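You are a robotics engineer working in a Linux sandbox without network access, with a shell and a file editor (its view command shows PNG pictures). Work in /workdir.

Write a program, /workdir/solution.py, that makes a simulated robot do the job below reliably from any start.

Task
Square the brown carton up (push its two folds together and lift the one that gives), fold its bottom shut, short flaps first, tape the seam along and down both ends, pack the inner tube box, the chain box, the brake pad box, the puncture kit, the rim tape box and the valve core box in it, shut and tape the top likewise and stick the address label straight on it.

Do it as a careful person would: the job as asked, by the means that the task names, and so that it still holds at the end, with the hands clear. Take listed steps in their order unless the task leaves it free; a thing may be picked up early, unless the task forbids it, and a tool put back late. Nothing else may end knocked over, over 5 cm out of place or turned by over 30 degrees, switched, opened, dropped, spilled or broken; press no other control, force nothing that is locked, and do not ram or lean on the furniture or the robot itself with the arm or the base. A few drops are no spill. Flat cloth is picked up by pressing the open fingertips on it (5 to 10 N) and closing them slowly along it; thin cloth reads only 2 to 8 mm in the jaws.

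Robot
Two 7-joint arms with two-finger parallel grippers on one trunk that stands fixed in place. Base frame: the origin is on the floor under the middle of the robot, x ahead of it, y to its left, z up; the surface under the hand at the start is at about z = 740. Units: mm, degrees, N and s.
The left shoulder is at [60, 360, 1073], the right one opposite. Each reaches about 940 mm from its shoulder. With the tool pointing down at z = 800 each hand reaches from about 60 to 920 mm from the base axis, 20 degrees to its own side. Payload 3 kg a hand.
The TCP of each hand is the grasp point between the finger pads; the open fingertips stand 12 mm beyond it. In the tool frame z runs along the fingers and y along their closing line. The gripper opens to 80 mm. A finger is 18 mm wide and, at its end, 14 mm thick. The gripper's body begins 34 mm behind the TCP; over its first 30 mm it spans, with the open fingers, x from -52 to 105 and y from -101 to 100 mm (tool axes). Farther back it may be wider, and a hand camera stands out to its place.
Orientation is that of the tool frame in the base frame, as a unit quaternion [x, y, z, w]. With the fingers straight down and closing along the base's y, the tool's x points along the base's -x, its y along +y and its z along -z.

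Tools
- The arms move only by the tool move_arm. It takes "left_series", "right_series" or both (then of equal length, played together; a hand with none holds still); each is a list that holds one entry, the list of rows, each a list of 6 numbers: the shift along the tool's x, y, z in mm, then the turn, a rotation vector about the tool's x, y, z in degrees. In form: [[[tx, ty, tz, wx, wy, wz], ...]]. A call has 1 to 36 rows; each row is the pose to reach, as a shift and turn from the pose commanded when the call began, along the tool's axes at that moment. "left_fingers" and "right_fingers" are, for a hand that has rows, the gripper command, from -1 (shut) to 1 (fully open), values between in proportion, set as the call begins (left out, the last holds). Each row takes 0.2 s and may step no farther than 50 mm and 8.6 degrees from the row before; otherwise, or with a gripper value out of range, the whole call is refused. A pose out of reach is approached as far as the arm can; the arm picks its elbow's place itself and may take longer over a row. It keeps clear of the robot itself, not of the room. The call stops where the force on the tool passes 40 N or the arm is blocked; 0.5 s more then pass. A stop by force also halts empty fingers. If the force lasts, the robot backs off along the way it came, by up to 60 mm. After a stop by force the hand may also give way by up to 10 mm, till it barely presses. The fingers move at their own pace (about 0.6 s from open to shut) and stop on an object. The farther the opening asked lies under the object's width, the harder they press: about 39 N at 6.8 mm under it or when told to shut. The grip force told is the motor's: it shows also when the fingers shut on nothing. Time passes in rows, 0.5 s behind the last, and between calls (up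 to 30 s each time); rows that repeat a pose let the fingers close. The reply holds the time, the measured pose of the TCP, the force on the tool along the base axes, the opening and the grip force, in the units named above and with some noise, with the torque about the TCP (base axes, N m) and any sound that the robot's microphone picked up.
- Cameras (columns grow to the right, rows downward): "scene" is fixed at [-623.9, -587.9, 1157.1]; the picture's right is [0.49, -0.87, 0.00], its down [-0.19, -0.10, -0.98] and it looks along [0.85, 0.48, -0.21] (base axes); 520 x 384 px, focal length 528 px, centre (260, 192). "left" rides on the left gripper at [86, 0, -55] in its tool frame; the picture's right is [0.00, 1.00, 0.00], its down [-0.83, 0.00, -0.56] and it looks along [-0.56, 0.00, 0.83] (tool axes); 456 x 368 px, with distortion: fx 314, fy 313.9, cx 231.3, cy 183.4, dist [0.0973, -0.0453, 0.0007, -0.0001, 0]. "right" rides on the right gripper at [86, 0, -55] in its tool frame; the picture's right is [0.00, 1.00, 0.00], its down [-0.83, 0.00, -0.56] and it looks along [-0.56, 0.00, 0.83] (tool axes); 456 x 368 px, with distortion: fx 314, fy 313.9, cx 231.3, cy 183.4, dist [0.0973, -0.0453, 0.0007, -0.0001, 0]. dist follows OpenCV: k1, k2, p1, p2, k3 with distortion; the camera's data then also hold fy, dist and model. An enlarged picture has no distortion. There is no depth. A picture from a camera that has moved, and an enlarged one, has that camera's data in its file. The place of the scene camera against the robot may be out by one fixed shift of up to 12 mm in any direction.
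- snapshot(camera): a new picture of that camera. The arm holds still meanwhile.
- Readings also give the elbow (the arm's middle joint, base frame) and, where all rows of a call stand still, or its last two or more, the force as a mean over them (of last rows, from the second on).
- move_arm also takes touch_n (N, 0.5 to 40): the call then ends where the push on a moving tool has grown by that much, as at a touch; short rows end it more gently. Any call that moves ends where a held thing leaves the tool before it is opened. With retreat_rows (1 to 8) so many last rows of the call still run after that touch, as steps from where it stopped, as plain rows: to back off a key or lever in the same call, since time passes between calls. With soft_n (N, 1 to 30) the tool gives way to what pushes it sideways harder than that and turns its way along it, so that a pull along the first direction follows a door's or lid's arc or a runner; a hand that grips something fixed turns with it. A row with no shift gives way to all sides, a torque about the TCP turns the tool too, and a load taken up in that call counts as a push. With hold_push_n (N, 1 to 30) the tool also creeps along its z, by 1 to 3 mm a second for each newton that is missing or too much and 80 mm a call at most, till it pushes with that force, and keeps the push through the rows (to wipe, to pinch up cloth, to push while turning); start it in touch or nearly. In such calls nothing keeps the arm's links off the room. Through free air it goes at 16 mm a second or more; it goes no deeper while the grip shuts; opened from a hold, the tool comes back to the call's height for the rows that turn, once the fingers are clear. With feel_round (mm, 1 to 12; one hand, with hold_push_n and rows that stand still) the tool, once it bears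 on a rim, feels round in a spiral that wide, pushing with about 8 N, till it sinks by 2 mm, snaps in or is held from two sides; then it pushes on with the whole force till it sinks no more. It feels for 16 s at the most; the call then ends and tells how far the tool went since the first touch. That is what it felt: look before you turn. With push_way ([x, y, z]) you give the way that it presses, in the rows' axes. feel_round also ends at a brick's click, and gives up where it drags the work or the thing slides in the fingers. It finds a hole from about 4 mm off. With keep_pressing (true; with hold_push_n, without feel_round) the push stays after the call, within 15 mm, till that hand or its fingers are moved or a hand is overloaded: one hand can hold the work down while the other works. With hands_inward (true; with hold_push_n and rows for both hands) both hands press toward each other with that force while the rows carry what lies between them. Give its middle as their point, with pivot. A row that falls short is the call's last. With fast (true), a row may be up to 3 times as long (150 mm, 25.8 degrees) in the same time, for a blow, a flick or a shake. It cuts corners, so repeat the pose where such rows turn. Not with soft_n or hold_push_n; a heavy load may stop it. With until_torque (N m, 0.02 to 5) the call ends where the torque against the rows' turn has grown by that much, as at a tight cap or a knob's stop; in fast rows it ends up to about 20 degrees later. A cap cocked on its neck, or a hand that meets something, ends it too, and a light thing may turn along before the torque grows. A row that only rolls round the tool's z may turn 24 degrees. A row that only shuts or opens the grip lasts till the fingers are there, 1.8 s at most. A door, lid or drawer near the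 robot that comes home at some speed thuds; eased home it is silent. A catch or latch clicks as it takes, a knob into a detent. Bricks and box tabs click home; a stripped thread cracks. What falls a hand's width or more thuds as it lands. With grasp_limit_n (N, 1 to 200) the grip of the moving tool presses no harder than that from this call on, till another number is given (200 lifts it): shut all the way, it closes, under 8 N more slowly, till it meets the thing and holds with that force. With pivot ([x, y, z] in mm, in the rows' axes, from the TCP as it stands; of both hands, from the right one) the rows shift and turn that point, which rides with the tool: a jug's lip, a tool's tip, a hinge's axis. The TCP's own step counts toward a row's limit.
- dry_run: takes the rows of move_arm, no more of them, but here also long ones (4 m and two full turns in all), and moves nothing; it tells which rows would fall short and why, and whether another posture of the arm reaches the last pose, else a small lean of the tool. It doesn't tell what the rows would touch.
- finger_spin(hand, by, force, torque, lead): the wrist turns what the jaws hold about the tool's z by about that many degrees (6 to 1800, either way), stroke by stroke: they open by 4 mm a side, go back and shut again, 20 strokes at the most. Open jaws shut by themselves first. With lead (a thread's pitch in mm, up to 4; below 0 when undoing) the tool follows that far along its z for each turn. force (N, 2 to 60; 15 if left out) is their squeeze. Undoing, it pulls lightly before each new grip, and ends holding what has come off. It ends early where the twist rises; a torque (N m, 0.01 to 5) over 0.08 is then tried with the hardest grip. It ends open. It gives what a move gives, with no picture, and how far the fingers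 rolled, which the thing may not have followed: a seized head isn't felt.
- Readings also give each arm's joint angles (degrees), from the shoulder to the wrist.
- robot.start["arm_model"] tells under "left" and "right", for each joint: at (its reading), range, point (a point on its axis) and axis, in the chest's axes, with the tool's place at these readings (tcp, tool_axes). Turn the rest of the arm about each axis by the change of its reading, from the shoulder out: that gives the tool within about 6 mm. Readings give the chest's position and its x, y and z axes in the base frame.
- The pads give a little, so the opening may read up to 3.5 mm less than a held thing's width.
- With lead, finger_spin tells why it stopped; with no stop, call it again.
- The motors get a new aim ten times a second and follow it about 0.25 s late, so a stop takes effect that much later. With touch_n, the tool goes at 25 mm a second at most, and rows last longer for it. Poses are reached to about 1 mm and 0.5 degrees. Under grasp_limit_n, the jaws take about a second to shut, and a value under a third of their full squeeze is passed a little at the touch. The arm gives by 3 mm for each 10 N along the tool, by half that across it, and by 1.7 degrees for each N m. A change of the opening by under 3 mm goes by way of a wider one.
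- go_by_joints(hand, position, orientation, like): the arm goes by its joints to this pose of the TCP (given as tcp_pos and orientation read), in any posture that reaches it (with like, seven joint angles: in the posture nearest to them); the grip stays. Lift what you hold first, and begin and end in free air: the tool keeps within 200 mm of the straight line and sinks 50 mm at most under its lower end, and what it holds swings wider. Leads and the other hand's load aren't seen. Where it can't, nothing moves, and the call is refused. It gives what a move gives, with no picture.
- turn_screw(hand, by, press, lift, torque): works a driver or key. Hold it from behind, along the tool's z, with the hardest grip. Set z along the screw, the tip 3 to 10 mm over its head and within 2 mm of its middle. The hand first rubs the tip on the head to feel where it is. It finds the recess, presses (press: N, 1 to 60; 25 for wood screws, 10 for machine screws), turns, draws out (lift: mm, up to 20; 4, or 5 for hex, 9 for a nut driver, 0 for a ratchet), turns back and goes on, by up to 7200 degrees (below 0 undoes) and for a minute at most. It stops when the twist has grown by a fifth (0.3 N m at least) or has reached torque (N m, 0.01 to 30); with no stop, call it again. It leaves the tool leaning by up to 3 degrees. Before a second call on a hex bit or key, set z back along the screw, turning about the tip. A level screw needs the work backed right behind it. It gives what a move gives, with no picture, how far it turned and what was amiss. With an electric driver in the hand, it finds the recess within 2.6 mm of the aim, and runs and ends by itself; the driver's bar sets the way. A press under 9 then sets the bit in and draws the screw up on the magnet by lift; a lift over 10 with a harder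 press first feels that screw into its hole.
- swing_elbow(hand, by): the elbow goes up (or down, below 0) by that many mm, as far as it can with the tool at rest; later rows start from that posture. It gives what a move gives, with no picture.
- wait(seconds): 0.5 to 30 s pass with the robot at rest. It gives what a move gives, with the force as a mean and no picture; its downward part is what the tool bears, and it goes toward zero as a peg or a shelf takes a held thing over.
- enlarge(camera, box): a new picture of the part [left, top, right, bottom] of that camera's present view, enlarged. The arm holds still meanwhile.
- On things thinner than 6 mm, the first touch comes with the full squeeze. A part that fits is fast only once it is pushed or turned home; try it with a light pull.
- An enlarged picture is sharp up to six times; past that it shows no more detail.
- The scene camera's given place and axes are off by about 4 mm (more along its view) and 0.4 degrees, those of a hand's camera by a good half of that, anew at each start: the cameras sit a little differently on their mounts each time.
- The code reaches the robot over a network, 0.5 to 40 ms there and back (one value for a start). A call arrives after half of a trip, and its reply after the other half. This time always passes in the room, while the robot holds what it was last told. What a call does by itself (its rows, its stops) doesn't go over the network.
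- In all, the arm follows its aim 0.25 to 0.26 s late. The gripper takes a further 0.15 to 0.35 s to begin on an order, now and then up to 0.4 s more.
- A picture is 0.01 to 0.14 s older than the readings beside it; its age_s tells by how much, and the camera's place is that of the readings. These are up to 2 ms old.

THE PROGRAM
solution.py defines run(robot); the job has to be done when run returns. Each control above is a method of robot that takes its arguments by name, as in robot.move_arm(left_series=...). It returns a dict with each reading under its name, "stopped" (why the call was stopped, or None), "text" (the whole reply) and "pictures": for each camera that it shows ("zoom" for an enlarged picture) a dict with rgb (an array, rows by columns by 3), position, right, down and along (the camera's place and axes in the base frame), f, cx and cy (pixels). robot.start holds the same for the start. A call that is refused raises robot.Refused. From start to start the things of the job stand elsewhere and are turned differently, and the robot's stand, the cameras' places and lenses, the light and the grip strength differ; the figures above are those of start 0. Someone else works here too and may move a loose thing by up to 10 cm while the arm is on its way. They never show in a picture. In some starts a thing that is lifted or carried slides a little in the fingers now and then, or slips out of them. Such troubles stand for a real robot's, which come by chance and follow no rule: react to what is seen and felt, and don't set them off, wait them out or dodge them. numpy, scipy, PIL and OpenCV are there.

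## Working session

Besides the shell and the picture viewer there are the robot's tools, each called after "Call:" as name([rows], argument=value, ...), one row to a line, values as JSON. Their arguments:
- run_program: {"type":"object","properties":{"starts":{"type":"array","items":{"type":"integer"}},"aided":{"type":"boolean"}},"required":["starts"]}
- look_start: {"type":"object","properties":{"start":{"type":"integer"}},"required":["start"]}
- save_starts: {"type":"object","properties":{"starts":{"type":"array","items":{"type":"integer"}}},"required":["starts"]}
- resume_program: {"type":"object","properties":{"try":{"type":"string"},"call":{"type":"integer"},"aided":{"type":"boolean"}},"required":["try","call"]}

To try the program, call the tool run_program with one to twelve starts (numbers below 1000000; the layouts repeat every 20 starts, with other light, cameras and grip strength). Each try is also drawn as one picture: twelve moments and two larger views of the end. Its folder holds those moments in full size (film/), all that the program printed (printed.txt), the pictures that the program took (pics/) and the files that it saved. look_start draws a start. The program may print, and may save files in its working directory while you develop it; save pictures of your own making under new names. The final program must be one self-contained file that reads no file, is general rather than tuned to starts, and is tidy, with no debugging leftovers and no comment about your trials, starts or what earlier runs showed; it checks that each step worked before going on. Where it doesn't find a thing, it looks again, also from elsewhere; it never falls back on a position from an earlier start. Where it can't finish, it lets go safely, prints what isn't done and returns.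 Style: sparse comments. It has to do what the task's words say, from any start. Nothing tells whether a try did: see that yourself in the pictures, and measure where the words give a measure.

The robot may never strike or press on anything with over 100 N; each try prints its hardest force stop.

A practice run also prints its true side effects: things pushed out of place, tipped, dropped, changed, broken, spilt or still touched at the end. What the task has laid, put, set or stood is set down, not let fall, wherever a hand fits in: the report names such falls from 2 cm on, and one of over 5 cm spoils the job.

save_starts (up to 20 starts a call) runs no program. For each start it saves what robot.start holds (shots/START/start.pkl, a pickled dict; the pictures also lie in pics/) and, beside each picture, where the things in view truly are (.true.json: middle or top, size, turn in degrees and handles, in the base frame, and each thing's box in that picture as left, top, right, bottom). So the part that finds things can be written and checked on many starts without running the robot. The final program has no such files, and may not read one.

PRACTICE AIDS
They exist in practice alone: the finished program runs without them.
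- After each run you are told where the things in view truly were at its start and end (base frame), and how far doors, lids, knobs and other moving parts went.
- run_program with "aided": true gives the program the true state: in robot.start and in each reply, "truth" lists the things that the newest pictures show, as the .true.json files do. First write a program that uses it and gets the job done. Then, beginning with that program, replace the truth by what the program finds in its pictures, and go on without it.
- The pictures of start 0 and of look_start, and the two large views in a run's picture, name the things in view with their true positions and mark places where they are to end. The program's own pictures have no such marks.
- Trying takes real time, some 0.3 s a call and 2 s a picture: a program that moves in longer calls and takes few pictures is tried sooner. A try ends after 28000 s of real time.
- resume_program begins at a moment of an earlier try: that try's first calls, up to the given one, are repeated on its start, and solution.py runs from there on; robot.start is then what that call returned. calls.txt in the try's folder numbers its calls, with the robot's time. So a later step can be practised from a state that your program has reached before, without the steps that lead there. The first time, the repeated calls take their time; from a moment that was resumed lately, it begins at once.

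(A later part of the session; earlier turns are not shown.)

Call:
resume_program(try="067_start28", call=75, aided=true)

```text
start 28: the program ran to its end; ended at 405 s after 198 calls; force stops 0; side effects: none; picture: runs/069_start28/film.png
truly, at the start (base frame, mm): brown carton middle [573.0, 200.0, 742.0], turned -90.0 degrees; inner tube box middle [611.0, 465.0, 761.0], turned 97.0 degrees; brown carton inside top [528.0, 200.0, 818.0], turned -90.0 degrees; chain box middle [498.0, 470.0, 754.0], turned 3.0 degrees; brake pad box middle [804.0, 486.0, 755.0], turned -163.0 degrees; puncture kit middle [757.0, 402.0, 751.0], turned -172.0 degrees; rim tape box middle [759.0, 306.0, 752.0], turned 70.0 degrees; valve core box middle [705.0, 512.0, 752.0], turned 98.0 degrees; address label middle [573.0, -310.0, 815.0], turned -90.0 degrees; brown carton back wall middle [573.0, 50.0, 751.0], turned to 178.0 degrees (shut 90.0, open 0.0); brown carton back bottom flap middle [484.0, 50.0, 751.0], turned to 0.0 degrees (shut 90.0, open 0.0); red tape gun middle [602.0, -155.0, 769.0], turned 0.0 degrees; brown carton back top flap middle [662.0, 50.0, 751.0], turned to 0.0 degrees (shut 90.0, open 0.0); brown carton left bottom flap middle [488.0, 235.0, 748.0], turned to 0.0 degrees (shut 90.0, open 0.0); brown carton front bottom flap middle [484.0, 200.0, 742.0], turned to 0.0 degrees (shut 90.0, open 0.0); label feeder middle [599.0, -310.0, 777.0], turned -90.0 degrees
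truly, at the end (base frame, mm): brown carton middle [507.0, 142.0, 866.0], turned -160.0 degrees; inner tube box middle [611.0, 465.0, 761.0], turned 97.0 degrees; brown carton inside top [532.0, 70.0, 911.0], turned -160.0 degrees; chain box middle [498.0, 470.0, 754.0], turned 3.0 degrees; brake pad box middle [804.0, 486.0, 755.0], turned -163.0 degrees; puncture kit middle [757.0, 402.0, 751.0], turned -172.0 degrees; rim tape box middle [759.0, 306.0, 752.0], turned 70.0 degrees; valve core box middle [705.0, 512.0, 752.0], turned 98.0 degrees; address label middle [573.0, -310.0, 815.0], turned -90.0 degrees; brown carton back bottom flap middle [544.0, 33.0, 918.0], turned to 88.2 degrees (shut 90.0, open 0.0); brown carton front bottom flap middle [519.0, 106.0, 918.0], turned to 88.5 degrees (shut 90.0, open 0.0); brown carton right bottom flap middle [462.0, 44.0, 913.0], turned to 89.6 degrees (shut 90.0, open 0.0); brown carton left bottom flap middle [601.0, 95.0, 913.0], turned to 89.6 degrees (shut 90.0, open 0.0); brown carton back wall middle [557.0, -3.0, 866.0], turned to 90.9 degrees (shut 90.0, open 0.0); brown carton right wall middle [426.0, 32.0, 866.0], turned to 89.1 degrees (shut 90.0, open 0.0); brown carton left wall middle [637.0, 107.0, 866.0], turned to 89.1 degrees (shut 90.0, open 0.0)
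truly, parts that move: brown carton back wall turns from 90 (shut) to 0 (open) degrees: 178 at the start, 45 to 178 on the way, 90.9 at the end; brown carton back bottom flap turns from 90 (shut) to 0 (open) degrees: 0 at the start, 0 to 88.4 on the way, 88.2 at the end; brown carton back top flap turns from 90 (shut) to 0 (open) degrees: 0 at the start, 0 to 1.8 on the way, 1.1 at the end; brown carton left bottom flap turns from 90 (shut) to 0 (open) degrees: 0 at the start, 0 to 165.2 on the way, 89.6 at the end; brown carton front bottom flap turns from 90 (shut) to 0 (open) degrees: 0 at the start, 0 to 88.5 on the way, 88.5 at the end; brown carton left wall turns from 90 (shut) to 0 (open) degrees: 2 at the start, 2 to 135 on the way, 89.1 at the end; brown carton left top flap turns from 90 (shut) to 0 (open) degrees: 0 at the start, 0 to 0 on the way, 0 at the end; brown carton front top flap turns from 90 (shut) to 0 (open) degrees: 0 at the start, -0.6 to 1 on the way, 0.3 at the end
tape the bottom: the tape does not run along the seam and down both ends
```

```bash
cd /workdir; cat src/a_geom.py src/b_arm.py
```

```text
"""Squares, packs, tapes and labels a carton with two arms, guided by the hand cameras."""
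import contextlib
import functools
import itertools

import cv2
import numpy as np
from scipy.spatial.transform import Rotation

TABLE = 740.0
HANDS = ('left', 'right')
X, Y, Z = np.eye(3)
WRIST = -207 * Z


class Failed(Exception):
    """A step did not work; the text says what went wrong."""


class Short(Failed):
    """An arm does not reach a pose."""


class Dropped(Failed):
    """A thing has slipped out of the fingers."""


# ---------------------------------------------------------------- geometry
# A pose is a pair (position, rotation matrix); angles are in degrees.

def vec(*v):
    return np.array(v, float)


def unit(v):
    return v / np.linalg.norm(v)


def sin(a):
    return np.sin(np.radians(a))


def cos(a):
    return np.cos(np.radians(a))


def wrap(a, period=360):
    return (a + period / 2) % period - period / 2


def heading(a):
    return vec(cos(a), sin(a), 0)


def bearing(v):
    return np.degrees(np.arctan2(v[1], v[0]))


def skew(a):
    return np.array([[0, -a[2], a[1]], [a[2], 0, -a[0]], [-a[1], a[0], 0]])


def rot(axis, a):
    k = skew(axis)
    return np.eye(3) + sin(a) * k + (1 - cos(a)) * k @ k


def angle(R):
    return np.degrees(np.arccos(np.clip((np.trace(R) - 1) / 2, -1, 1)))


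def frame(z, x):
    z = unit(z)
    x = unit(x - z * (x @ z))
    return np.column_stack([x, skew(z) @ x, z])


def lean(out, a):
    """Tool pointing down with its camera toward `out` and its wrist leaning that way by `a`."""
    return frame(-Z * cos(a) - out * sin(a), out * cos(a) - Z * sin(a))


def spot(x, y, yaw, z=TABLE):
    return vec(x, y, z), rot(Z, yaw)


def mul(a, b):
    return a[0] + a[1] @ b[0], a[1] @ b[1]


def inv(a):
    return -a[1].T @ a[0], a[1].T


def apply(pose, points):
    return pose[0] + np.asarray(points, float) @ pose[1].T


def shift(pose, d):
    return pose[0] + d, pose[1]


def up(pose, d):
    return shift(pose, d * Z)


def at_height(pose, z):
    return up(pose, z - pose[0][2])


def is_near(a, b, distance, turn):
    return np.linalg.norm(a[0] - b[0]) < distance and angle(a[1].T @ b[1]) < turn


def between(a, b, k, about=(0, 0, 0)):
    """The pose at the share k of the way from a to b; its point `about` goes straight."""
    turn = Rotation.from_matrix(a[1].T @ b[1]).as_rotvec()
    return touch((1 - k) * apply(a, about) + k * apply(b, about), a[1] @ Rotation.from_rotvec(k * turn).as_matrix(), about)


def paces(a, b, step, turn):
    return int(max(np.linalg.norm(b[0] - a[0]) / step, angle(a[1].T @ b[1]) / turn) + 0.999)


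def rows_between(a, b, step, turn):
    n = paces(a, b, step, turn)
    return [between(a, b, (k + 1) / n) for k in range(n)]


def eased(a, b, n=12):
    """Hand poses from a to b that start and end slowly, the wrist going straight."""
    return [between(a, b, (1 - cos(180 * (k + 1) / n)) / 2, WRIST) for k in range(n)]


def touch(p, R, at=(0, 0, 12)):
    """The pose that puts the tool's point `at` on p."""
    return p - R @ vec(*at), R


def rest(R, y0, y1, p, n):
    """The pose in which the fingertips between tool y0 and y1 lie on the plane (p, n), over p."""
    tips = np.array([(x, y, 12) for x in (-9, 9) for y in (y0, y1)]) @ R.T
    mid = tips.mean(0)
    return p - mid + n * (mid @ n - (tips @ n).min()), R


def block(xs, ys, zs):
    return np.array(list(itertools.product(xs, ys, zs)), float)


def disc(x, y, r, zs):
    return np.array([(x + r * cos(a), y + r * sin(a), z) for a in range(0, 360, 15) for z in zs])


DOWN = lean(-X, 0)


# ---------------------------------------------------------------- arms and room

def solid(pose, xs, ys, zs, radius=0):
    """A box in the frame `pose`, widened in x and y by `radius` with round corners."""
    low, high = np.array([xs, ys, zs], float).T
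    return mul(pose, ((low + high) / 2, np.eye(3))), (high - low) / 2, radius


def clearance(points, solids):
    """The least distance from the points to the solids, negative inside, 60 at most."""
    least = 60.0
    for (centre, R), half, radius in solids:
        q = np.abs((points - centre) @ R) - half
        q = q[(q < least + radius).all(1)]
        if len(q):
            flat = np.hypot(*np.maximum(q[:, :2], 0).T) + np.minimum(q[:, :2].max(1), 0) - radius
            d = np.hypot(np.maximum(flat, 0), np.maximum(q[:, 2], 0)) + np.minimum(np.maximum(flat, q[:, 2]), 0)
            least = min(least, d.min())
    return least


def crowding(points, solids, want=15):
    return max(0.0, want - clearance(points, solids)) ** 2 * 45 / want ** 2


def wire(corners, step=11):
    """Points along all lines between the corners."""
    lines = [np.linspace(a, b, int(np.linalg.norm(a - b) / step) + 2) for a, b in itertools.combinations(corners, 2)]
    points = np.vstack(lines)
    return points[np.unique(np.round(points / step), axis=0, return_index=True)[1]]


HAND_PARTS = (np.vstack([block((-22, 22), (-101, 101), (-34,)), block((-30, 30), (-101, 101), (-64, -98))]),
              block((-52, -30), (-22, 22), (-38, -78)),
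              np.vstack([block((x,), (-15, 15), (z,)) for x, z in ((89, -51), (105, -64), (70, -58), (90, -85), (30, -73))]),
              disc(0, 0, 50, (-105, -150, -200))[::2])
HAND_POINTS = np.vstack([*HAND_PARTS, *(wire(part, 14) for part in HAND_PARTS[:3])])


def hand_points(pose, gap):
    fingers = [(x, s * (gap / 2 + y), z) for s in (1, -1) for x in (-9, 0, 9)
               for y, z in ((0, 12), (14, 12), (15, 0), (19, -11), (24, -22))]
    return apply(pose, np.vstack([HAND_POINTS, fingers]))


def choose(options, troubles):
    """Of (cost, option) pairs, the total and option with the least cost plus the sum of troubles(option)."""
    best = np.inf, None
    for cost, option in sorted(options, key=lambda pair: pair[0]):
        if cost >= best[0]:
            break
        for more in troubles(option):
            cost += more
            if cost >= best[0]:
                break
        else:
            best = cost, option
    return best


class Arm:
    """The kinematics of one arm, for many poses at once."""

    def __init__(self, start, hand):
        model, chest = start['arm_model'][hand], vec(*start['chest position'])
        self.at = vec(*model['at'])
        self.low, self.high = np.array(model['range'], float).T
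        self.points = np.array(model['point']) + chest
        self.axes = np.array([unit(vec(*a)) for a in model['axis']])
        tool = np.array(model['tool_axes'], float)
        self.tool = vec(*model['tcp']) + chest, frame(tool[2], tool[0])
        self.shoulder, self.sense = self.points[0], np.sign(self.axes[0][2])

    def forward(self, q):
        R, t, points, axes = np.tile(np.eye(3), (len(q), 1, 1)), np.zeros((len(q), 3)), [], []
        for point, axis, a in zip(self.points, self.axes, (q - self.at).T):
            points.append(R @ point + t)
            axes.append(R @ axis)
            R = R @ rot(axis, a[:, None, None])
            t = points[-1] - R @ point
        return R @ self.tool[0] + t, R @ self.tool[1], np.stack(points, 1), np.stack(axes, 1)

    def cramped(self, pose):
        """How far the pose has to move ahead for the wrist to keep its distance from the shoulder."""
        x, y, z = apply(pose, WRIST) - self.shoulder
        return max(0, np.sqrt(max(0, 330 ** 2 - y ** 2 - z ** 2)) - x)

    def split(self, pose):
        """The pose as the arm's bearing, a tilt from the vertical and a twist within the last joint's range."""
        z = pose[1][:, 2]
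        towards = bearing(apply(pose, WRIST) - self.shoulder)
        tilt = vec(z[1], -z[0], 0) / np.sinc(np.arccos(np.clip(-z[2], -1, 1)) / np.pi)
        twist = bearing(Rotation.from_rotvec(-tilt).apply(-pose[1][:, 0]))
        middle = towards + 45 * self.sense
        return towards, tilt, middle + wrap(twist - middle)

    def descend(self, poses, seeds, aside=None, steps=22, bend=20):
        """Joint angles for the poses by the least change from the seeds, as the robot itself picks them, and their strain.

        The strain is zero with room to spare; it grows near a joint's end and where the wrist is bent by less than `bend`.
        aside: how far the elbow is to stand to the left of its highest place."""
        q = np.clip(np.array(seeds, float), self.low + 1, self.high - 1)
        goal, turn = np.array([p for p, _ in poses]), np.array([R for _, R in poses])
        for _ in range(steps):
            p, R, points, axes = self.forward(q)
            error = np.hstack([(goal - p) / 300, Rotation.from_matrix(turn @ R.transpose(0, 2, 1)).as_rotvec()])
            J = np.concatenate([np.cross(axes, p[:, None] - points) / 300, axes], 2)
            miss = 300 * np.linalg.norm(error, axis=1)
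            if aside is not None:
                left = np.cross(Z, points[:, 5] - self.shoulder)
                left /= 900 * np.linalg.norm(left, axis=1, keepdims=True)
                J = np.dstack([J, np.cross(axes, points[:, 3:4] - points) @ left[..., None] * (np.arange(7) < 3)[:, None]])
                error = np.column_stack([error, np.divide(aside, 900) - ((points[:, 3] - self.shoulder) * left).sum(1)])
            step = (J @ np.linalg.solve(J.transpose(0, 2, 1) @ J + 1e-3 * np.eye(J.shape[2]), error[..., None]))[..., 0]
            step *= 0.35 / np.maximum(np.abs(step).max(1, keepdims=True), 0.35)
            q = np.clip(q + np.degrees(step), self.low + 1, self.high - 1)
        bent = np.hypot(np.maximum(q[:, 5] * cos(q[:, 4]), 0), q[:, 5] * sin(q[:, 4])) if aside is not None else np.abs(q[:, 5])
        spare = np.column_stack([q - self.low, self.high - q, (q[:, 3] - 35) / 2, 172 - q[:, 3], 10 + (bent - bend) / 2]).min(1)
        return q, np.maximum(10 - spare, 0) ** 2 / 3 + 8 * np.maximum(miss - 1.5, 0)

    def postures(self, poses, aside=0):
        return self.descend(poses, [(self.sense * b, 0, 0, 120, 0, 60, self.sense * (b - t)) for b, _, t in map(self.split, poses)], aside)

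    def solve(self, poses):
        """Joint angles and strain for each pose, with the elbow up where that will do and else swung aside."""
        q, strain = self.postures(poses)
        for aside in (-110, 110):
            hard = np.flatnonzero(strain > 8)
            if len(hard):
                other, more = self.descend([poses[i] for i in hard], q[hard], aside)
                better = more + 8 < strain[hard]
                q[hard[better]], strain[hard[better]] = other[better], more[better] + 8
        return q, strain

    def follow(self, q, poses):
        """The worst strain on the way through the poses, for each of the postures q at the first one."""
        worst = np.zeros(len(q))
        for a, b in zip(poses, poses[1:]):
            for pose in rows_between(a, b, 40, 7):
                q, strain = self.descend([pose] * len(q), q, steps=4, bend=10)
                worst = np.maximum(worst, strain)
        return worst

    def strain(self, poses):
        return self.solve(poses)[1]


class Robot:
    """Moves the hands along poses in the base frame and takes pictures."""

    def __init__(self, robot):
        self.robot, self.reply = robot, robot.start
        self.arm = {h: Arm(robot.start, h) for h in HANDS}
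        self.aim = {h: self.pose(h) for h in HANDS}
        self.above = TABLE + 130
        self.stuck = set()

    def pose(self, hand):
        return vec(*self.reply[hand + '_tcp_pos']), Rotation.from_quat(self.reply[hand + '_orientation']).as_matrix()

    def force(self, hand):
        return vec(*self.reply[hand + '_ft_force'])

    def gap(self, hand):
        return self.reply[hand + '_finger_gap']

    def heard(self, sound):
        return any(sound in line for line in self.reply['text'].splitlines() if line.startswith('heard'))

    def series(self, hand, poses):
        local = [mul(inv(self.aim[hand]), pose) for pose in poses]
        return [[np.r_[p, Rotation.from_matrix(R).as_rotvec(degrees=True)].tolist() for p, R in local]]

    def settle(self, hand):
        """Takes the hand's aim from where it stands, allowing for how the arm gives under load."""
        (p, R), force = self.pose(hand), self.force(hand)
        self.aim[hand] = p - R @ (R.T @ force * (0.15, 0.15, 0.3)) * (np.linalg.norm(force) > 2), R

    def move(self, left=None, right=None, gaps=None, step=40, turn=7.5, hold=0, **options):
        """Moves the hands together through a pose or a list of poses.

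        gaps: the opening of both moving hands, or a dict by hand."""
        ways = {h: w if isinstance(w, list) else [w] for h, w in zip(HANDS, (left, right)) if w is not None}
        if not isinstance(gaps, dict):
            gaps = {} if gaps is None else dict.fromkeys(ways, gaps)
        ways = {h: [self.aim[h]] + ways.get(h, [self.aim[h]]) for h in {**ways, **gaps}}
        rows = {h: [] for h in ways}
        for i in range(max(map(len, ways.values())) - 1):
            legs = {h: (w[min(i, len(w) - 1)], w[min(i + 1, len(w) - 1)]) for h, w in ways.items()}
            n = max(paces(a, b, step, turn) for a, b in legs.values()) or int(i == 0)
            for h, (a, b) in legs.items():
                rows[h] += [between(a, b, (k + 1) / n) for k in range(n)]
        rows = {h: r + r[-1:] * hold for h, r in rows.items()}
        while any(rows.values()):
            n = min([k for h, r in rows.items() for k, (_, R) in enumerate(r) if angle(self.aim[h][1].T @ R) > 170] + [36])
            call = {h + '_fingers': float(np.clip(gap / 40 - 1, -1, 1)) for h, gap in gaps.items()}
            for h, r in rows.items():
                call[h + '_series'] = self.series(h, r[:n])
                self.aim[h], rows[h] = r[:n][-1], r[n:]
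            self.reply = self.robot.move_arm(**call, **options)
            short = [h for h in rows if np.linalg.norm(self.pose(h)[0] - self.aim[h][0]) > 14
                     or angle(self.pose(h)[1].T @ self.aim[h][1]) > 6]
            if self.reply['stopped'] or short:
                for h in HANDS if self.reply['stopped'] else short:
                    self.settle(h)
                if not self.reply['stopped']:
                    self.stuck.update(short)
                    raise Short(f'the {short[0]} hand fell short of a pose')
                if 'touch_n' in options and 'left the tool' not in self.reply['stopped']:
                    return
                self.check()

    def check(self):
        if self.reply['stopped']:
            raise (Dropped if 'left the tool' in self.reply['stopped'] else Failed)(self.reply['stopped'])

    def go(self, hand, pose, seed=None):
        """Goes to a pose by the joints, into the posture that the arm's model picks or the one nearest to a seed."""
        q = (self.arm[hand].solve([pose]) if seed is None else self.arm[hand].descend([pose], [seed]))[0][0]
        try:
            self.reply = self.robot.go_by_joints(hand=hand, position=pose[0].tolist(), like=q.tolist(),
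                                                 orientation=Rotation.from_matrix(pose[1]).as_quat().tolist())
        except self.robot.Refused as refusal:
            raise Short(str(refusal))
        self.settle(hand)
        self.stuck.discard(hand)
        self.check()

    def unwind(self, hand):
        """Undoes the twist that an upper arm gathers over many moves."""
        if abs(self.reply[hand + '_joint angles'][2]) > 20:
            with contextlib.suppress(Short):
                self.go(hand, self.aim[hand])

    def lifted(self, pose, more=0):
        return up(pose, max(0, self.above + more - hand_points(pose, 80)[:, 2].min()))

    def prepare(self, hand, poses):
        """Swings the elbow beforehand, in free air, if the arm would come near its limits on the way through the poses."""
        arm, over = self.arm[hand], self.lifted(self.aim[hand], 30)
        asides = vec(0, -50, 50, -100, 100, -160, 160)
        present = arm.follow([self.reply[hand + '_joint angles']], [self.aim[hand], *poses])[0] + 50 * (hand in self.stuck)
        if present > 5:
            q = arm.postures([over] * len(asides), asides)[0]
            costs = arm.follow(q, [over, *poses]) + np.abs(asides) / 50 + 3
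            if costs.min() < present:
                with contextlib.suppress(Short):
                    self.move(**{hand: over})
                    self.go(hand, over, q[costs.argmin()])

    def routes(self, goals):
        """By hand, poses on the way to its goal that keep every part of it over the level `above`."""
        ways = {}
        for hand, goal in goals.items():
            ends = [np.r_[pose[0], tilt, twist] for pose in (self.aim[hand], goal) for _, tilt, twist in [self.arm[hand].split(pose)]]
            ways[hand] = [self.lifted((v[:3], Rotation.from_rotvec(v[3:6]).as_matrix() @ rot(Z, v[6]) @ DOWN))
                          for v in np.linspace(*ends, 4)]
        if len(ways) == 2 and max(angle(way[0][1].T @ way[-1][1]) for way in ways.values()) > 20:
            # The hands turn only while they are well apart.
            apart = [(apply(a, -70 * Z) - apply(b, -70 * Z)) * (1, 1, 0) for a, b in zip(*ways.values())]
            push = [unit(d) * max(0, 320 - np.linalg.norm(d)) / 2 for d in apart]
            ways = {hand: [way[0], *(shift(pose, side * d) for pose, d in zip(way, push)), way[-1]]
                    for (hand, way), side in zip(ways.items(), (1, -1))}
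        for k in range(1, len(ways[hand]) - 1):
            ahead = max(self.arm[hand].cramped(way[k]) for hand, way in ways.items())
            for way in ways.values():
                way[k] = shift(way[k], ahead * X)
        return ways

    def travel(self, left=None, right=None, gaps=None, then=None):
        """Moves the hands through free air: up, across and down.

        then: by hand, poses that have to be reached afterwards."""
        goals = {hand: goal for hand, goal in zip(HANDS, (left, right)) if goal is not None}
        for hand in goals:
            self.settle(hand)
        if any(np.hypot(*(goal[0] - self.aim[hand][0])[:2]) > 25 or angle(self.aim[hand][1].T @ goal[1]) > 10
               for hand, goal in goals.items()):
            ways = self.routes(goals)
            try:
                self.move(**ways, gaps=gaps, step=48, turn=8.4)
            except Short:
                for hand, way in ways.items():
                    self.go(hand, up(way[-2], 60), self.arm[hand].solve(way[-1:])[0][0])
                self.move(**{hand: way[-1] for hand, way in ways.items()}, gaps=gaps)
            gaps = None
        for hand, poses in (then or {}).items():
            self.prepare(hand, [goals[hand], *poses])
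        if gaps is not None or any(np.linalg.norm(goal[0] - self.aim[hand][0]) > 0.5 for hand, goal in goals.items()):
            self.move(**goals, gaps=gaps)

    def look(self, hand):
        picture = self.robot.snapshot(camera=hand)['pictures'][hand]
        other = HANDS[hand == 'left']
        tool, gap = self.pose(other), self.gap(other)
        hidden = [apply(tool, part * 1.1) for part in (*HAND_PARTS, block((-12, 12), (-gap / 2 - 20, gap / 2 + 20), (-34, 14)))]
        return View(picture, self.pose(hand), self.gap(hand), hidden)
```

```bash
cd /workdir; cat src/e_poses.py; cat dev/r.sh; dev/r.sh 069_start28 | cut -c1-200 | head -120
```

```text
# ---------------------------------------------------------------- hand poses in the carton's frame
# side is 1 for the left hand and -1 for the right one; press is how far the aim lies inside the card.

CREASE = -110 * Y  # the edge on which the carton stays while it is opened
OPENING = [(a, np.interp(a, (35, 60, 80, 100, 130), (0, 17, 28, 35, 42)), np.interp(a, (8, 20, 60, 90), (7, 3.5, 2, 1)))
           for a in (4, 6, 8, 11, 14, 17, *range(20, 131, 5), 134)]
LOWERING = [(140, 36, 1), (130, 30, 1), (120, 23, 1), (110, 15, 1), (101, 8, 1)]
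TUBE_STANDING = vec(0, 78.5, 126.5), rot(Z, -90) @ rot(Y, 90)
TUBE_GRIP, END_GRIP = 104, 100
GUN_PITCH = 0  # slanting pads hold the handle over a greater length
GUN_GRIP = vec(-177, 33, 1), lean(-X, GUN_PITCH)
GUN_WEIGHT, GUN_MIDDLE = 4.2 * Z, vec(61, 19, 0)
PARKED = {'left': (vec(430, 400, 1080), DOWN), 'right': (vec(430, -400, 1080), DOWN)}
LABEL_GRIP_SEED = -34, 8, 2, 161, 80, 56, -31
PACKING = {  # place of the box's underside, roll and pitch there, pitch and offset of the grasp
    'puncture kit': ((-52, -32, 8), 18, 8, -4, 24),
    'rim tape box': ((-56, 36, 8), 22, 16, 18, -12),
    'valve core box': ((49, 39, 8), 20, 16, 18, -12),
    'brake pad box': ((50, -31, 8), 18, 8, 2, 25),
    'inner tube box': ((3, 0, 4), 0, 8, 8, 0),
    'chain box': ((3, 0, 46), 0, 4, 4, 0),
}


def on_flat(side, press):
    return rest(lean(side * Y, 5), -40, 40, vec(0, side * 110 - 75, 8 - press), Z)


def on_fold(side, x, twist, opening, tip, press, dz=0):
    """On a fold of the flat carton, opened by `opening`, its lower long wall tipped up by `tip`."""
    if side > 0:
        p = CREASE + (x, 220 * cos(tip) + 3.5 * sin(min(opening, 90)) - press, 2.5 + 220 * sin(tip) + dz)
        return touch(p, lean(Y, np.clip(opening - tip - 48, 0, 70)), (-9, 0, 12))
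    p = CREASE + (x, press - 150 * cos(opening - tip), 4.4 + 150 * sin(opening - tip) + dz)
    twist *= np.interp(opening, (25, 60), (1, 0))
    return touch(p, rot(X, 9 + tip) @ rot(Z, twist) @ DOWN, (-9 * np.clip(twist / 5, -1, 1), -40, 12))


def underside(opening, tip):
    """Points on the two lower walls of the opening carton."""
    folds = 220 * vec(0, cos(tip), sin(tip)), 150 * vec(0, -cos(opening - tip), sin(opening - tip))
    return np.array([CREASE + x * X + k * fold for x in np.linspace(-127, 127, 12) for k in np.linspace(0, 1, 10) for fold in folds])


def sliding(flat, tube, opening):
    """The carton's frame while it is opened and slides on its crease to the place `tube`."""
    return between(flat, tube, np.interp(opening, (10, 50, 130), (0, 0.12, 1)), CREASE)


def on_tube(side, press, rolls):
    return touch(vec(0, side * (113.5 - press), TUBE_GRIP), rot(Y, rolls[side < 0]) @ lean(side * Y, 48), (-9, 0, 12))


def on_end(side, press, height, tilt):
    edge = -9 if tilt < 90 else 9
    return touch(vec(side * (113.5 - press), 0, height - edge), lean(side * X, tilt), (edge, 0, 12))


def on_short(side, rim, a, off=0, away=0):
    """One finger on the outer face of a short flap that is folded inward by a."""
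    hinge, out, along, face = flap_frame('short', side, rim, a)
    tilt = np.interp(a, (130, 170), (15, 5))
    R = frame(-Z * cos(tilt) - out * sin(tilt), Y)
    if a < 0:
        return touch(hinge + 72 * along + (1 + off) * face + away * out, R, (0, -side * 58, -10))
    p = hinge + np.interp(a, (0, 30, 110, 150), (50, 42, 42, 33)) * along + (1 + off) * face + away * out
    return rest(R, -side * 40, -side * 54, p, face)


def on_long(side, rim, a, off=0, away=0):
    """Both fingers on the outer face of a long flap that is folded inward by a; the right hand leans to make room."""
    hinge, out, along, face = flap_frame('long', side, rim, a)
    tilt = 12 if side > 0 else np.interp(a, (0, 60), (28, 42))
    if a < -tilt:
        return touch(hinge + 76 * along + (3.5 + off) * face + away * out, lean(out, tilt), (-9, 0, -18))
    return rest(lean(out, tilt), -30, 30, hinge + 45 * along + (3.5 + off) * face + away * out, face)


def in_flap(side, kind, a, off=0):
    """Both fingers on the inner face of a top flap that is bent outward by a."""
    hinge, out, along, face = flap_frame(kind, side, RIM_UPRIGHT, -a)
    return rest(lean(out, np.interp(a, (0, 40), (27, 15))), -27, 27, hinge + (HINGE[kind][3] - 20) * along - off * face, -face)


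def on_shorts(dz):
    return rest(lean(Y, 8), -40, 40, vec(0, 48, RIM_UPRIGHT - 0.5 + dz), Z)


def on_seam(rim, dz):
    return touch(vec(-60, 0, rim + 3.5 + dz), lean(X, 0))


def beside_seam(rim, dz):
    return rest(lean(Y, 45), -30, 30, vec(20, 58, rim + 3.5 + dz), Z)


def taping(rim, x, z, tilt, grip=GUN_GRIP):
    """The hand that holds the gun's roller at x along the seam and z over the rim, its handle tilted ahead."""
    ahead, behind = X * sin(tilt) - Z * cos(tilt), X * cos(tilt) + Z * sin(tilt)
    return mul((vec(x, 0, rim + z), np.column_stack([ahead, behind, np.cross(ahead, behind)])), grip)


def on_label(p, curl=52):
    """The fingers at the label's free end, coming from its right side, the end bent up by `curl`."""
    closing, along = vec(sin(curl), 0, cos(curl)), vec(-cos(curl), 0, sin(curl))
    return touch(vec(*p), frame(Y - along, Y + along))


def box_grasp(name, size):
    pitch, offset = PACKING[name][3:]
    offset = np.clip(offset, 12 - size[0] / 2, size[0] / 2 - 12)
    return touch(vec(0, offset, size[2] / 2 - 12), lean(Y, -pitch))


def box_release(name, size):
    """The hand that sets a box down in the carton, tilted so that the hand's body stays over the opening."""
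    (x, y, z), roll, pitch = PACKING[name][:3]
    grasp = box_grasp(name, size)
    R = rot(Y, -roll * np.sign(x)) @ lean(Y, -pitch) @ grasp[1].T
    return mul((vec(x, y, z + np.abs(R[2]) @ (size[1], size[0], size[2]) / 2), R), grasp)


def flipping(start, end, k):
    """The carton's pose and the hands' tilt when the share k of the turn from bottom up to upright is done."""
    level = between(start, end, k)
    R = level[1] @ rot(X, 180 * k)
    return (level[0] + 190 * Z - R[:, 2] * END_GRIP, R), np.interp(k, (0, 0.35, 0.7, 1), (54, 90, 90, 116))


def both(pose, *cases):
    """The poses of the left and of the right hand for each case."""
    return [[pose(side, *case) for case in cases] for side in (1, -1)]


def joined(*works):
    return [sum(poses, []) for poses in zip(*works)]


def carried(hands, *cartons):
    return [[mul(carton, pose) for carton in cartons for pose in poses] for poses in hands]


class Roller:
    """Guides the tape gun's roller over the carton by feel. Places and forces are (x, z), as in `taping`."""

    def __init__(self, bot, carton, rim, droop):
        self.bot, self.carton, self.rim = bot, carton, rim
        self.grip = GUN_GRIP[0], lean(-X, GUN_PITCH + droop)
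        self.at, self.tilt, self.push, self.normal, self.feeds = vec(0, 0), 0, vec(0, 0), 0, False
        self.width, self.pried = bot.gap('right'), 0

    def go(self, x, z, tilt, step=6, turn=7.5):
        bot, self.at, self.tilt = self.bot, vec(x, z), tilt
        bot.move(right=mul(self.carton, taping(self.rim, x, z, tilt, self.grip)), step=step, turn=turn, hold=1)
        self.feeds |= bot.heard('rip')
        self.pried = bot.gap('right') - self.width
        axes = mul(bot.pose('right'), inv(self.grip))[1]
        ahead = (bot.force('right') + GUN_WEIGHT) @ axes[:, 0]
        # Across the handle, the torque tells the force better than the force reading does.
        torque = 1000 * vec(*bot.reply['right_torque']) + np.cross(axes @ GUN_MIDDLE, GUN_WEIGHT)
        behind = (GUN_GRIP[0][1] * ahead - torque @ axes[:, 2]) / GUN_GRIP[0][0]
        self.push = (axes @ (ahead, behind, 0) @ self.carton[1])[::2]

    def advance(self, length, want, tilt=None, **pace):
        """One step along the surface, pressing more or less so that the push nears `want`."""
        out = vec(cos(self.normal), sin(self.normal))
        give = 0.3 + cos(self.normal - self.tilt) ** 2
        back = max((self.push @ out - want) * give, 5 * (self.pried - 0.7))
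        self.go(*self.at + length * vec(-out[1], out[0]) + np.clip(back, -3, 6) * out, self.tilt if tilt is None else tilt, **pace)
        if self.pried > 5:
            raise Failed('the roller is caught')

    def presses(self, force):
        """Whether the roller pushes that hard, or as hard as the grip allows."""
        return self.push @ heading(self.normal)[:2] > force or self.pried > 0.5

    def follow(self, normals, length, want, until):
        """Rolls on over a surface whose normal lies between the two angles."""
        for _ in range(20):
            if until(*self.at):
                return
            turn = wrap(bearing(self.push) + 8 - self.normal) if np.linalg.norm(self.push) > 1.5 else 30
            self.normal = np.clip(self.normal + np.clip(turn, -40, 30), *normals)
            self.advance(length, want)
        raise Failed('the roller does not follow the carton')
#!/bin/bash
# r.sh RUN [width] : roller steps in short
grep -E '^  R |PRINT|tape_contrast|  G ' /workdir/runs/$1/log.txt | awk '{ if ($1=="R") {printf "%s %s %s %s%s%s|", $3,$4,$5,$6,($7 ~ /^g-?0\.[0-2]$/?"":" "$7),($8?" "$8:"")} else print "\n"$0}' | sed 's/ n[0-9]* F/ /g; s/ t0 / /g; s/ t56 / /g' | grep -v '^$' | cut -c1-${2:-1700}
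  G droop 2.1 91 grip 20.2 [ 52.6  -2.4 -10.8]
150,30 -0.1,-1.0|142,-43 0.3,0.8|131,-43 -0.1,-0.0|128,-43 0.1,0.1|125,-43 -0.2,-0.1|122,-43 1.7,-0.8|119,-43 3.2,0.2|117,-43 3.7,0.4|115,-43 3.6,0.3|113,-43 3.9,0.8|112,-43 3.9,0.2 g0.4|110,-43 3.8,-
  169 tape_contrast 0.01
PRINT tape the bottom: the tape does not run along the seam and down both ends
  177 tape_contrast 0.00
  G droop 4.7 93 grip 19.2 [ 51.5  -2.  -10.1]
150,30 0.1,0.1|142,-43 -0.1,-0.1|131,-43 -0.3,-0.2|128,-43 -0.3,-0.5|125,-43 0.4,0.5|122,-43 2.5,1.2|119,-43 3.1,-1.3|117,-43 3.7,0.1|115,-43 3.9,0.6 g0.4|113,-43 4.0,0.8 g0.3 ~|113,-34 3.8,0.0 g0.5|1
  267 tape_contrast 0.34
```

```bash
cd /workdir; sed -n 1,400p src/f_job.py
```

```text
# ---------------------------------------------------------------- the job

SURVEY = (((440, 330), (440, -300)), ((680, 330), (680, -300)), ((680, 20), None), ((440, 20), None))
SPLAYED, SHUT = -66, 64
FOOT = wire(block((-113.5, 113.5), (-78.5, 78.5), (10,)), 14)
FLAT_MIDDLE = -75 * Y


def place_of(pose):
    return vec(*pose[0][:2], bearing(pose[1][:, 0]))


def askew(flat):
    return abs(wrap(place_of(flat)[2], 180))


def box_solid(p):
    return solid(spot(*p[:3]), (-p[3] / 2, p[3] / 2), (-p[4] / 2, p[4] / 2), (0, p[5]))


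def feeder_solid(label):
    return solid(spot(*label), (-57, 85), (-60, 60), (0, 75))


def carton_solids(carton, rim, flaps):
    found = [solid(carton, (-114, 114), (-79, 79), (0, rim))]
    for (kind, side), a in zip(FLAPS, flaps):
        hinge, out, along, face = flap_frame(kind, side, rim, a)
        half = 108 if kind == 'long' else 73
        flap = mul(carton, (hinge, np.column_stack([np.cross(along, face), along, face])))
        found.append(solid(flap, (-half, half), (0, 76), (0, 4)))
    return found


class Job:
    """What is known about the bench, and the steps. Each step looks before it acts and may be run again."""

    def __init__(self, robot):
        self.bot = Robot(robot)
        self.flat = self.tube = self.carton = self.gun = self.label = self.leaflet = self.edge = None
        self.rim, self.flaps = RIM_BOTTOM_UP, vec(0, 0, 0, 0)
        self.goods, self.fallen = {}, set()
        self.gun_home = self.handle = None
        self.troubled = 0  # how often the present step has failed
        self.clamped, self.held = False, {}  # held: by hand, the pose and opening with which its load is put back

    # ---- looking

    def scan(self, offset=(0, 0)):
        views = []
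        for targets in SURVEY:
            poses = {hand: camera_pose(vec(*np.add(xy, offset), TABLE), -X, 14 + (xy[0] - 440) / 22, 495)
                     for hand, xy in zip(HANDS, targets) if xy}
            self.bot.travel(**poses, gaps=80)
            views += [self.bot.look(hand) for hand in poses]
        return views

    def seek(self, what, finder, *sources):
        """What the finder makes of the first set of views in which it finds the thing."""
        for source in sources:
            found = finder(source())
            if found is not None:
                return found
        raise Failed(f'the {what} is not to be seen')

    def look_around(self, pose, height, turn=0, distance=430):
        """Pictures from both hands, one on each side of something of that height."""
        poses = [camera_pose(up(pose, height / 2)[0], side * heading(90 + turn), 36, distance) for side in (1, -1)]
        self.bot.travel(*poses, gaps=80)
        for hand in HANDS:
            self.bot.unwind(hand)
        return [self.bot.look(hand) for hand in HANDS]

    def around(self, pose, height):
        return [functools.partial(self.look_around, pose, height, *case) for case in ((0, 430), (-25, 480), (20, 480))]

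    def see_flat(self):
        self.flat = spot(*self.seek('flat carton', lambda views: find_flat(views, self.flat[0][:2]),
                                    *self.around((apply(self.flat, FLAT_MIDDLE), None), 0), self.scan))

    def see_carton(self):
        p = self.seek('carton', lambda views: find_carton(views, self.rim, place_of(self.carton), self.flaps),
                      *self.around(self.carton, self.rim + 40))
        self.carton, self.shear, self.flaps = spot(*p[:3]), p[3], p[4:]

    def is_free(self, p, name):
        """Whether a box could stand at p, given the other things on the bench."""
        return (p[0] > self.edge - 20 and np.linalg.norm(p[:2] - self.flat[0][:2]) < 620
                and clearance(vec(*p[:2], TABLE + 10)[None], self.solids(name, carton=True)) > 4)

    def close_in(self, what, hand, place, finder, grasp, height, gap):
        """Hovers over a loose thing until it is seen twice in one place, and returns that."""
        def hover(dz, opening):
            pose = grasp(place)
            over = up(pose, dz)
            while clearance(hand_points(over, opening), self.solids(what, carton=True)) < 0:
                over = up(over, 40)
            self.bot.travel(**{hand: over}, gaps=opening, then={hand: [pose]})
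            return [self.bot.look(hand)]
        for looks in range(6):
            before, place = place, self.seek(what, lambda views: finder(views, place),
                                             lambda: hover(height, gap), lambda: hover(300, 80), self.scan)
            if looks and np.linalg.norm(place[:2] - before[:2]) < 6:
                return place
        raise Failed(f'the {what} is not seen twice in one place')

    def survey(self):
        scans = [functools.cache(functools.partial(self.scan, offset)) for offset in ((0, 0), (-70, 90), (60, -70))]
        self.edge = find_edge(scans[0]())
        self.flat = spot(*self.seek('flat carton', find_flat, *scans))
        self.gun = self.seek('tape gun', find_gun, *scans)
        self.label = self.seek('address label', find_label, *scans)
        self.leaflet = find_leaflet(scans[0](), self.flat[0][:2] + (290, -40))
        self.goods = {}
        for name in sorted(GOODS, key=lambda name: (GOODS[name][1] is None, -GOODS[name][0][0])):
            self.goods[name] = self.seek(name, lambda views: find_box(views, name, lambda p: self.is_free(p, name)), *scans)

    # ---- planning

    def solids(self, but=None, carton=False):
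        """The things that stand on the bench."""
        gun = spot(*self.gun, GUN_Z)
        found = [box_solid(p) for name, p in self.goods.items() if name != but]
        found.append(feeder_solid(self.label))
        if but != 'tape gun':
            found += [solid(gun, (-295, -163), (19, 41), (-30, 13)), solid(gun, (-70, 14), (-14, 22), (-30, 28)),
                      solid(gun, (-175, -60), (15, 75), (-30, -26)), solid(gun, (-105, -105), (57, 57), (-30, 28), 52.5)]
        if self.leaflet is not None:
            found.append(solid(mul(spot(*self.leaflet), (0 * Z, rot(Y, 36))), (0, 200), (-230, 230), (0, 330)))
        if carton and self.carton is None:
            found.append(solid(self.flat, (-127, 127), (-260, 110), (0, 20)))
        elif carton:
            found += carton_solids(self.carton, self.rim, self.flaps)
        return found

    def best_place(self, places, work, hands=HANDS, more=lambda place: 0):
        """Of (cost, place) pairs, the place at which the hands reach the poses of `work` with the most room."""
        places, solids = sorted(places, key=lambda pair: pair[0])[:400], self.solids()
        strain = sum(self.bot.arm[hand].postures([mul(place, pose) for _, place in places for pose in poses])[1]
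                     .reshape(len(places), -1).max(1) for hand, poses in zip(hands, work))
        points = np.vstack([hand_points(pose, 80) for poses in work for pose in poses])

        def troubles(place):
            yield crowding(apply(place, points), solids)
            yield more(place)
        return choose([(cost + extra, place) for (cost, place), extra in zip(places, strain)], troubles)[1]

    def plan(self, now, yaws, work, more=lambda place: 0):
        """A free place on the bench for the standing carton, near `now`."""
        solids = self.solids()
        places = [spot(x, y, yaw) for x in np.arange(max(self.edge + 60, 380), 660, 22) for y in range(-132, 201, 22) for yaw in yaws]
        return self.best_place([(0.01 * np.linalg.norm(place[0] - now[0]) + crowding(apply(place, FOOT), solids, 20)
                                 + max(0, self.edge + 5 - apply(place, FOOT)[:, 0].min()) / 6, place) for place in places], work, more=more)

    def plan_drag(self):
        """The way along which to slide the flat carton so that the fingers get at its folds."""
        flat, solids, foot = self.flat, self.solids(), underside(0, 0)
        room = min(clearance(apply(flat, foot), solids), 10)

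        def way(goal):
            return [between(flat, goal, k, FLAT_MIDDLE) for k in np.linspace(0, 1, 6)]

        def troubles(goal):
            yield max(0, self.edge + 30 - apply(goal, block((0,), (-260, 110), (0,)))[:, 0].min()) / 3
            yield from (max(0, room - clearance(apply(place, foot), solids)) ** 2 for place in way(goal)[::-1])
            yield self.plan_touch(goal)[0] + askew(goal) / 12
        moves = itertools.product(range(-60, 61, 20), range(-48, 49, 12), range(-18, 19, 6))
        return way(choose([(4 * any((dx, dy, turn)) + np.hypot(dx, dy) / 25 + abs(turn) / 15,
                            touch(apply(flat, FLAT_MIDDLE) + (dx, dy, 0), rot(Z, turn) @ flat[1], FLAT_MIDDLE))
                           for dx, dy, turn in moves], troubles)[1])

    def plan_tube(self, touches):
        """Where the carton is to lie once it is squared."""
        flat, solids, foot = self.flat, self.solids(), underside(90, 0)
        places = [mul(flat, spot(dx, dy, turn, 0)) for dx in range(-150, 151, 25) for dy in range(-175, -24, 25) for turn in range(-63, 64, 9)]
        places = [(np.linalg.norm(place[0] - apply(flat, -80 * Y)) / 60 + angle(place[1].T @ flat[1]) / 40 + askew(place) / 12
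                   + crowding(apply(place, foot), solids)
                   + max(0, self.edge + 70 - place[0][0]) / 3, place) for place in places]
        work = joined(both(on_fold, (*touches, *LOWERING[0]), (*touches, *LOWERING[-1])), both(on_tube, (-18, (-30, -30))))
        passing = [(a, np.vstack([underside(a, tip), *(hand_points(on_fold(side, *touches, a, tip, 0), 50 - 30 * side) for side in (1, -1))]))
                   for a, tip, _ in OPENING[10::3]]
        return self.best_place(places, work, self.hands_at(flat),
                               lambda place: max(crowding(apply(sliding(flat, place, a), points), solids, 8) for a, points in passing))

    def plan_touch(self, flat):
        """The cost of, and the place and twist for, the fingers at the folds of the flat carton."""
        solids = self.solids()

        def crowded(touches):
            for side, gap, weight in ((-1, 80, 0.5), (1, 40, 0.25)):
                yield crowding(hand_points(mul(flat, on_fold(side, *touches, 2, 0, -6)), gap), solids, 10) * weight
        return choose([(abs(x + 10) / 30 + abs(twist) / 15, (x, twist)) for x in (-40, -25, -10, 15, 40) for twist in (-50, -25, 0, 25, 50)], crowded)

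    def station(self):
        """The place at which the long flaps are folded and the seam is taped."""
        rim = self.rim
        work = joined(both(on_end, (-20, rim - 27, 15)), both(on_long, (rim, min(self.flaps[2:]), 0, 30), (rim, 90)),
                      [[on_seam(rim, 0), beside_seam(rim, 0)],
                       [taping(rim, *case) for case in ((150, 63, 0), (140, -52, 0), (-127, -60, 56), (-160, 83, 20))]])
        hand = hand_points(self.gun_grasp(self.gun), 55)
        gun = apply(mul(taping(rim, 145, -52, 0), inv(GUN_GRIP)), np.vstack([disc(0, 0, 15, (-28, 28)), disc(-105, 57, 53, (-28, 28))]))
        solids = self.solids()

        def more(place):
            return (crowding(hand, [solid(place, (-114, 114), (-79, 79), (0, rim + 60))], 20) + crowding(apply(place, gun), solids)
                    + abs(bearing(place[1][:, 0]) - 36) / 8)
        return self.plan(self.carton, range(18, 55, 6), work, more)

    # ---- taking and leaving things

    def clamp(self, carton, grip, later, hands=HANDS, gap=80, want=11):
        """Takes the carton between both hands with grip(side, press), and returns their poses in its frame."""
        def at(press):
            return dict(zip(hands, carried(both(grip, (press,)), carton)))
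        self.bot.travel(**{hand: poses[0] for hand, poses in at(-18).items()}, gaps=gap,
                        then=dict(zip(hands, carried(both(grip, (2,)), carton, *later))))
        across, press = unit(grip(1, 0)[0] - grip(-1, 0)[0]) @ carton[1].T, 2
        while press < 16:
            self.bot.move(**at(press), step=8, hold=2)
            force = (self.bot.force(hands[0]) - self.bot.force(hands[1])) @ across / 2
            if force > want:
                self.clamped = True
                return both(grip, (press,))
            press += (want + 2.5 - force) / 3.2
        raise Failed('the hands do not get hold of the carton')

    def set_down(self, place, held, clear, hands=HANDS):
        self.bot.move(**dict(zip(hands, carried(held, up(place, 7)))), step=20)
        self.bot.move(**dict(zip(hands, carried(held, place))), step=3, hold=1)
        self.clamped = False
        self.bot.move(**dict(zip(hands, carried(clear, place))), step=7)

    def drag(self, way):
        """Slides the flat carton with the fingertips pressed on it."""
        bot, hands = self.bot, self.hands_at(self.flat)

        def on(presses, *places):
            return {hand: [mul(place, on_flat(side, press)) for place in places] for hand, side, press in zip(hands, (1, -1), presses)}
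        presses = np.zeros(2)
        bot.travel(**{hand: poses[0] for hand, poses in on(presses - 25, self.flat).items()}, gaps=80, then=on(presses, *way))
        for _ in range(3):
            bot.move(**on(presses, self.flat), step=6, hold=2)
            presses += [(6 - bot.force(hand)[2]) / 3.3 for hand in hands]
        bot.move(**on(presses, *way), step=10, turn=3, hold=1)
        self.flat = way[-1]
        bot.move(**on(presses - 30, self.flat), step=15)

    def carry(self, goal):
        def grip(side, press):
            return on_end(side, press, self.rim - 27, 15)
        way = [between(self.carton, goal, k) for k in np.linspace(0, 1, 8)]
        lift = 7 if clearance(np.vstack([apply(place, FOOT) for place in way]), self.solids()) > 8 else 68
        held = self.clamp(self.carton, grip, [up(way[4], lift), goal])
        self.bot.move(*carried(held, *(up(place, lift) for place in way)), step=20)
        self.carton = goal
        self.set_down(goal, held, both(grip, (-20,)))

    def sweep(self, pose, cases, **options):
        self.bot.move(*carried(both(pose, *cases), self.carton), **options)

    def start_at(self, pose, first, last, gap):
        begins, ends = zip(*carried(both(pose, first, last), self.carton))
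        self.bot.travel(*begins, gaps=gap, then={hand: [end] for hand, end in zip(HANDS, ends)})

    def pick(self, what, hand, grasp, width, opening):
        bot = self.bot
        bot.travel(**{hand: up(grasp, 45)}, gaps=opening)
        bot.move(**{hand: grasp}, step=8, touch_n=9)
        if bot.pose(hand)[0][2] > grasp[0][2] + 6:
            raise Failed(f'the fingers do not get round the {what}')
        bot.move(gaps={hand: 0}, hold=5)
        if abs(bot.gap(hand) - width) > 4.5:
            bot.move(gaps={hand: opening}, hold=3)
            raise Failed(f'the {what} is not in the hand')
        self.held[hand] = grasp, opening

    def put(self, hand, pose, opening, leeway=np.inf, touch_n=3.5):
        """Lowers what the hand holds until it touches, and leaves it there."""
        bot = self.bot
        bot.travel(**{hand: up(pose, 28)}, then={hand: [pose]})
        bot.move(**{hand: up(pose, -10)}, step=4, touch_n=touch_n)
        if bot.pose(hand)[0][2] - pose[0][2] > leeway:
            raise Failed('something is in the way')
        bot.move(gaps={hand: opening}, hold=3)
        del self.held[hand]
        bot.move(**{hand: up(bot.aim[hand], 110)}, step=30)

    def let_go(self):
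        """Sets down what the hands hold and draws them back from the work."""
        bot = self.bot
        for hand in HANDS:
            bot.settle(hand)
        if self.clamped:
            self.clamped = False
            bot.move(*(up(bot.aim[hand], -200) for hand in HANDS), step=5, touch_n=6)
            apart = 22 * unit(bot.aim['left'][0] - bot.aim['right'][0])
            bot.move(shift(bot.aim['left'], apart), shift(bot.aim['right'], -apart), step=8)
        back = [shift(pose, -20 * pose[1][:, 2] * (hand not in self.held)) for hand, pose in bot.aim.items()]
        levels = bot.above + 40, bot.above + (200 if 'right' in self.held else 40)
        for hand, pose, z in zip(HANDS[::-1], back[::-1], levels[::-1]):
            with contextlib.suppress(Short):
                bot.move(**{hand: [pose, at_height(pose, max(pose[0][2], z))]}, step=20)
        if 'left' in self.held:
            self.put('left', *self.held['left'])
        if 'right' in self.held:
            self.put_gun_back()

    # ---- the steps

    def hands_at(self, carton):
        """The hands that take the +y and the -y side of the flat or lying carton."""
        return HANDS if carton[1][1, 1] > -0.4 else HANDS[::-1]

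    def plan_clamp(self, tube):
        """The cost and the rolls of the two hands for taking the lying carton by its ends."""
        solids, plans = self.solids(), []
        for hand, side in zip(self.hands_at(tube), (1, -1)):
            def troubles(roll):
                pose = mul(tube, on_tube(side, -18, (roll, roll)))
                yield crowding(hand_points(pose, 72), solids)
                yield self.bot.arm[hand].strain([pose])[0]
            plans.append(choose([(abs(roll + 35) / 6, roll) for roll in (-35, -25, -15, -45)], troubles))
        costs, rolls = zip(*plans)
        return sum(costs), rolls

    def square(self):
        """Pushes the two folds together, lifts the one that gives, and presses past square so that it stays."""
        if self.tube is not None:
            p = find_tube(self.look_around(self.tube, 157), place_of(self.tube))
            if p is not None and abs(p[3]) < 35:
                self.tube, self.shear = spot(*p[:3]), p[3]
                return
            self.tube = None
        self.see_flat()
        way = self.plan_drag()
        if not is_near(way[-1], self.flat, 5, 3):
            self.drag(way)
            self.see_flat()
        bot, flat, hands = self.bot, self.flat, self.hands_at(self.flat)
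        touches = self.plan_touch(flat)[1]
        tube = self.plan_tube(touches)

        def folds(*cases, slid=0):
            return {hand: [mul(sliding(flat, tube, case[0] + 90 * slid), on_fold(side, *touches, *case)) for case in cases]
                    for hand, side in zip(hands, (1, -1))}
        opening, lowering = folds(*OPENING), folds(*LOWERING, slid=1)
        # Coming from over the carton, the fingers can't land on something that lies beside a fold.
        bot.travel(**{hand: poses[0] for hand, poses in folds((2, 0, 12, 60)).items()}, gaps=dict(zip(hands, (40, 80))),
                   then={hand: opening[hand][::3] + lowering[hand] for hand in hands})
        seen, share = fit([(v, v.card, flat_model) for v in map(bot.look, HANDS)], place_of(flat), (15, 15, 10))
        if share < 0.3 or np.linalg.norm(seen[:2] - flat[0][:2]) > 12:
            raise Failed('the flat carton has been moved')
        bot.move(**folds((2, 0, 12, 14), (2, 0, -7, 14), (2, 0, -7, 8)), step=12)
        bot.move(**folds((2, 0, -7)), step=4, hold=1)
        bot.move(**folds((2, 0, 7)), step=2, hold=2)
        if min(side * bot.force(hand) @ flat[1][:, 1] for hand, side in zip(hands, (1, -1))) < 4:
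            raise Failed('the fingers do not bear on the two folds')
        self.tube, bot.above = tube, TABLE + 190
        bot.move(**opening, step=10, hold=2)
        bot.move(**lowering, step=10, hold=2)
        plus, minus = folds((92, 5, -10), (92, 5, -12, 8), (92, 5, -70, 50), slid=1).values()
        bot.move(**dict(zip(hands, (plus[0], minus[1]))), step=4)
        bot.move(**dict(zip(hands, (up(plus[0], 100), minus[2]))))
        self.see_tube()
        if abs(self.shear) > 35:
            raise Failed('the carton does not stay open')

    def see_tube(self):
        p = self.seek('squared carton', lambda views: find_tube(views, place_of(self.tube)), *self.around(self.tube, 157))
        self.tube, self.shear = spot(*p[:3]), p[3]

    def tube_at(self, height, aside=0):
        return mul(self.tube, ((height * sin(self.shear) + aside) * Y, np.eye(3)))

    def make_room(self):
        """Pushes the lying carton aside where a hand could not get at its end."""
        foot = wire(block((-125, 125), (-114, 114), (10,)), 20)

        def troubles(aside):
            yield crowding(apply(self.tube_at(0, aside), foot), self.solids(), 5)
            yield self.plan_clamp(self.tube_at(TUBE_GRIP, aside))[0]
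        aside = choose([(8 * (aside != 0) + abs(aside) / 15, aside) for aside in range(-80, 81, 20)], troubles)[1]
        if aside:
            side = -np.sign(aside)
            hand = self.hands_at(self.tube)[int(side < 0)]
            push = [mul(self.tube_at(130), touch(vec(0, side * (113.5 - press), 130), lean(side * Y, 22), (-9, 0, 12)))
                    for press in (-25, abs(aside), abs(aside) - 25)]
            self.bot.travel(**{hand: push[0]}, gaps=72, then={hand: push})
            self.bot.move(**{hand: push}, step=8)
            self.tube = self.tube_at(0, aside)
            self.see_tube()

    def stand_up(self):
        """Stands the tube on its top flaps."""
        if self.carton is not None:
            return
        self.make_room()
        tube = self.tube_at(TUBE_GRIP)
```

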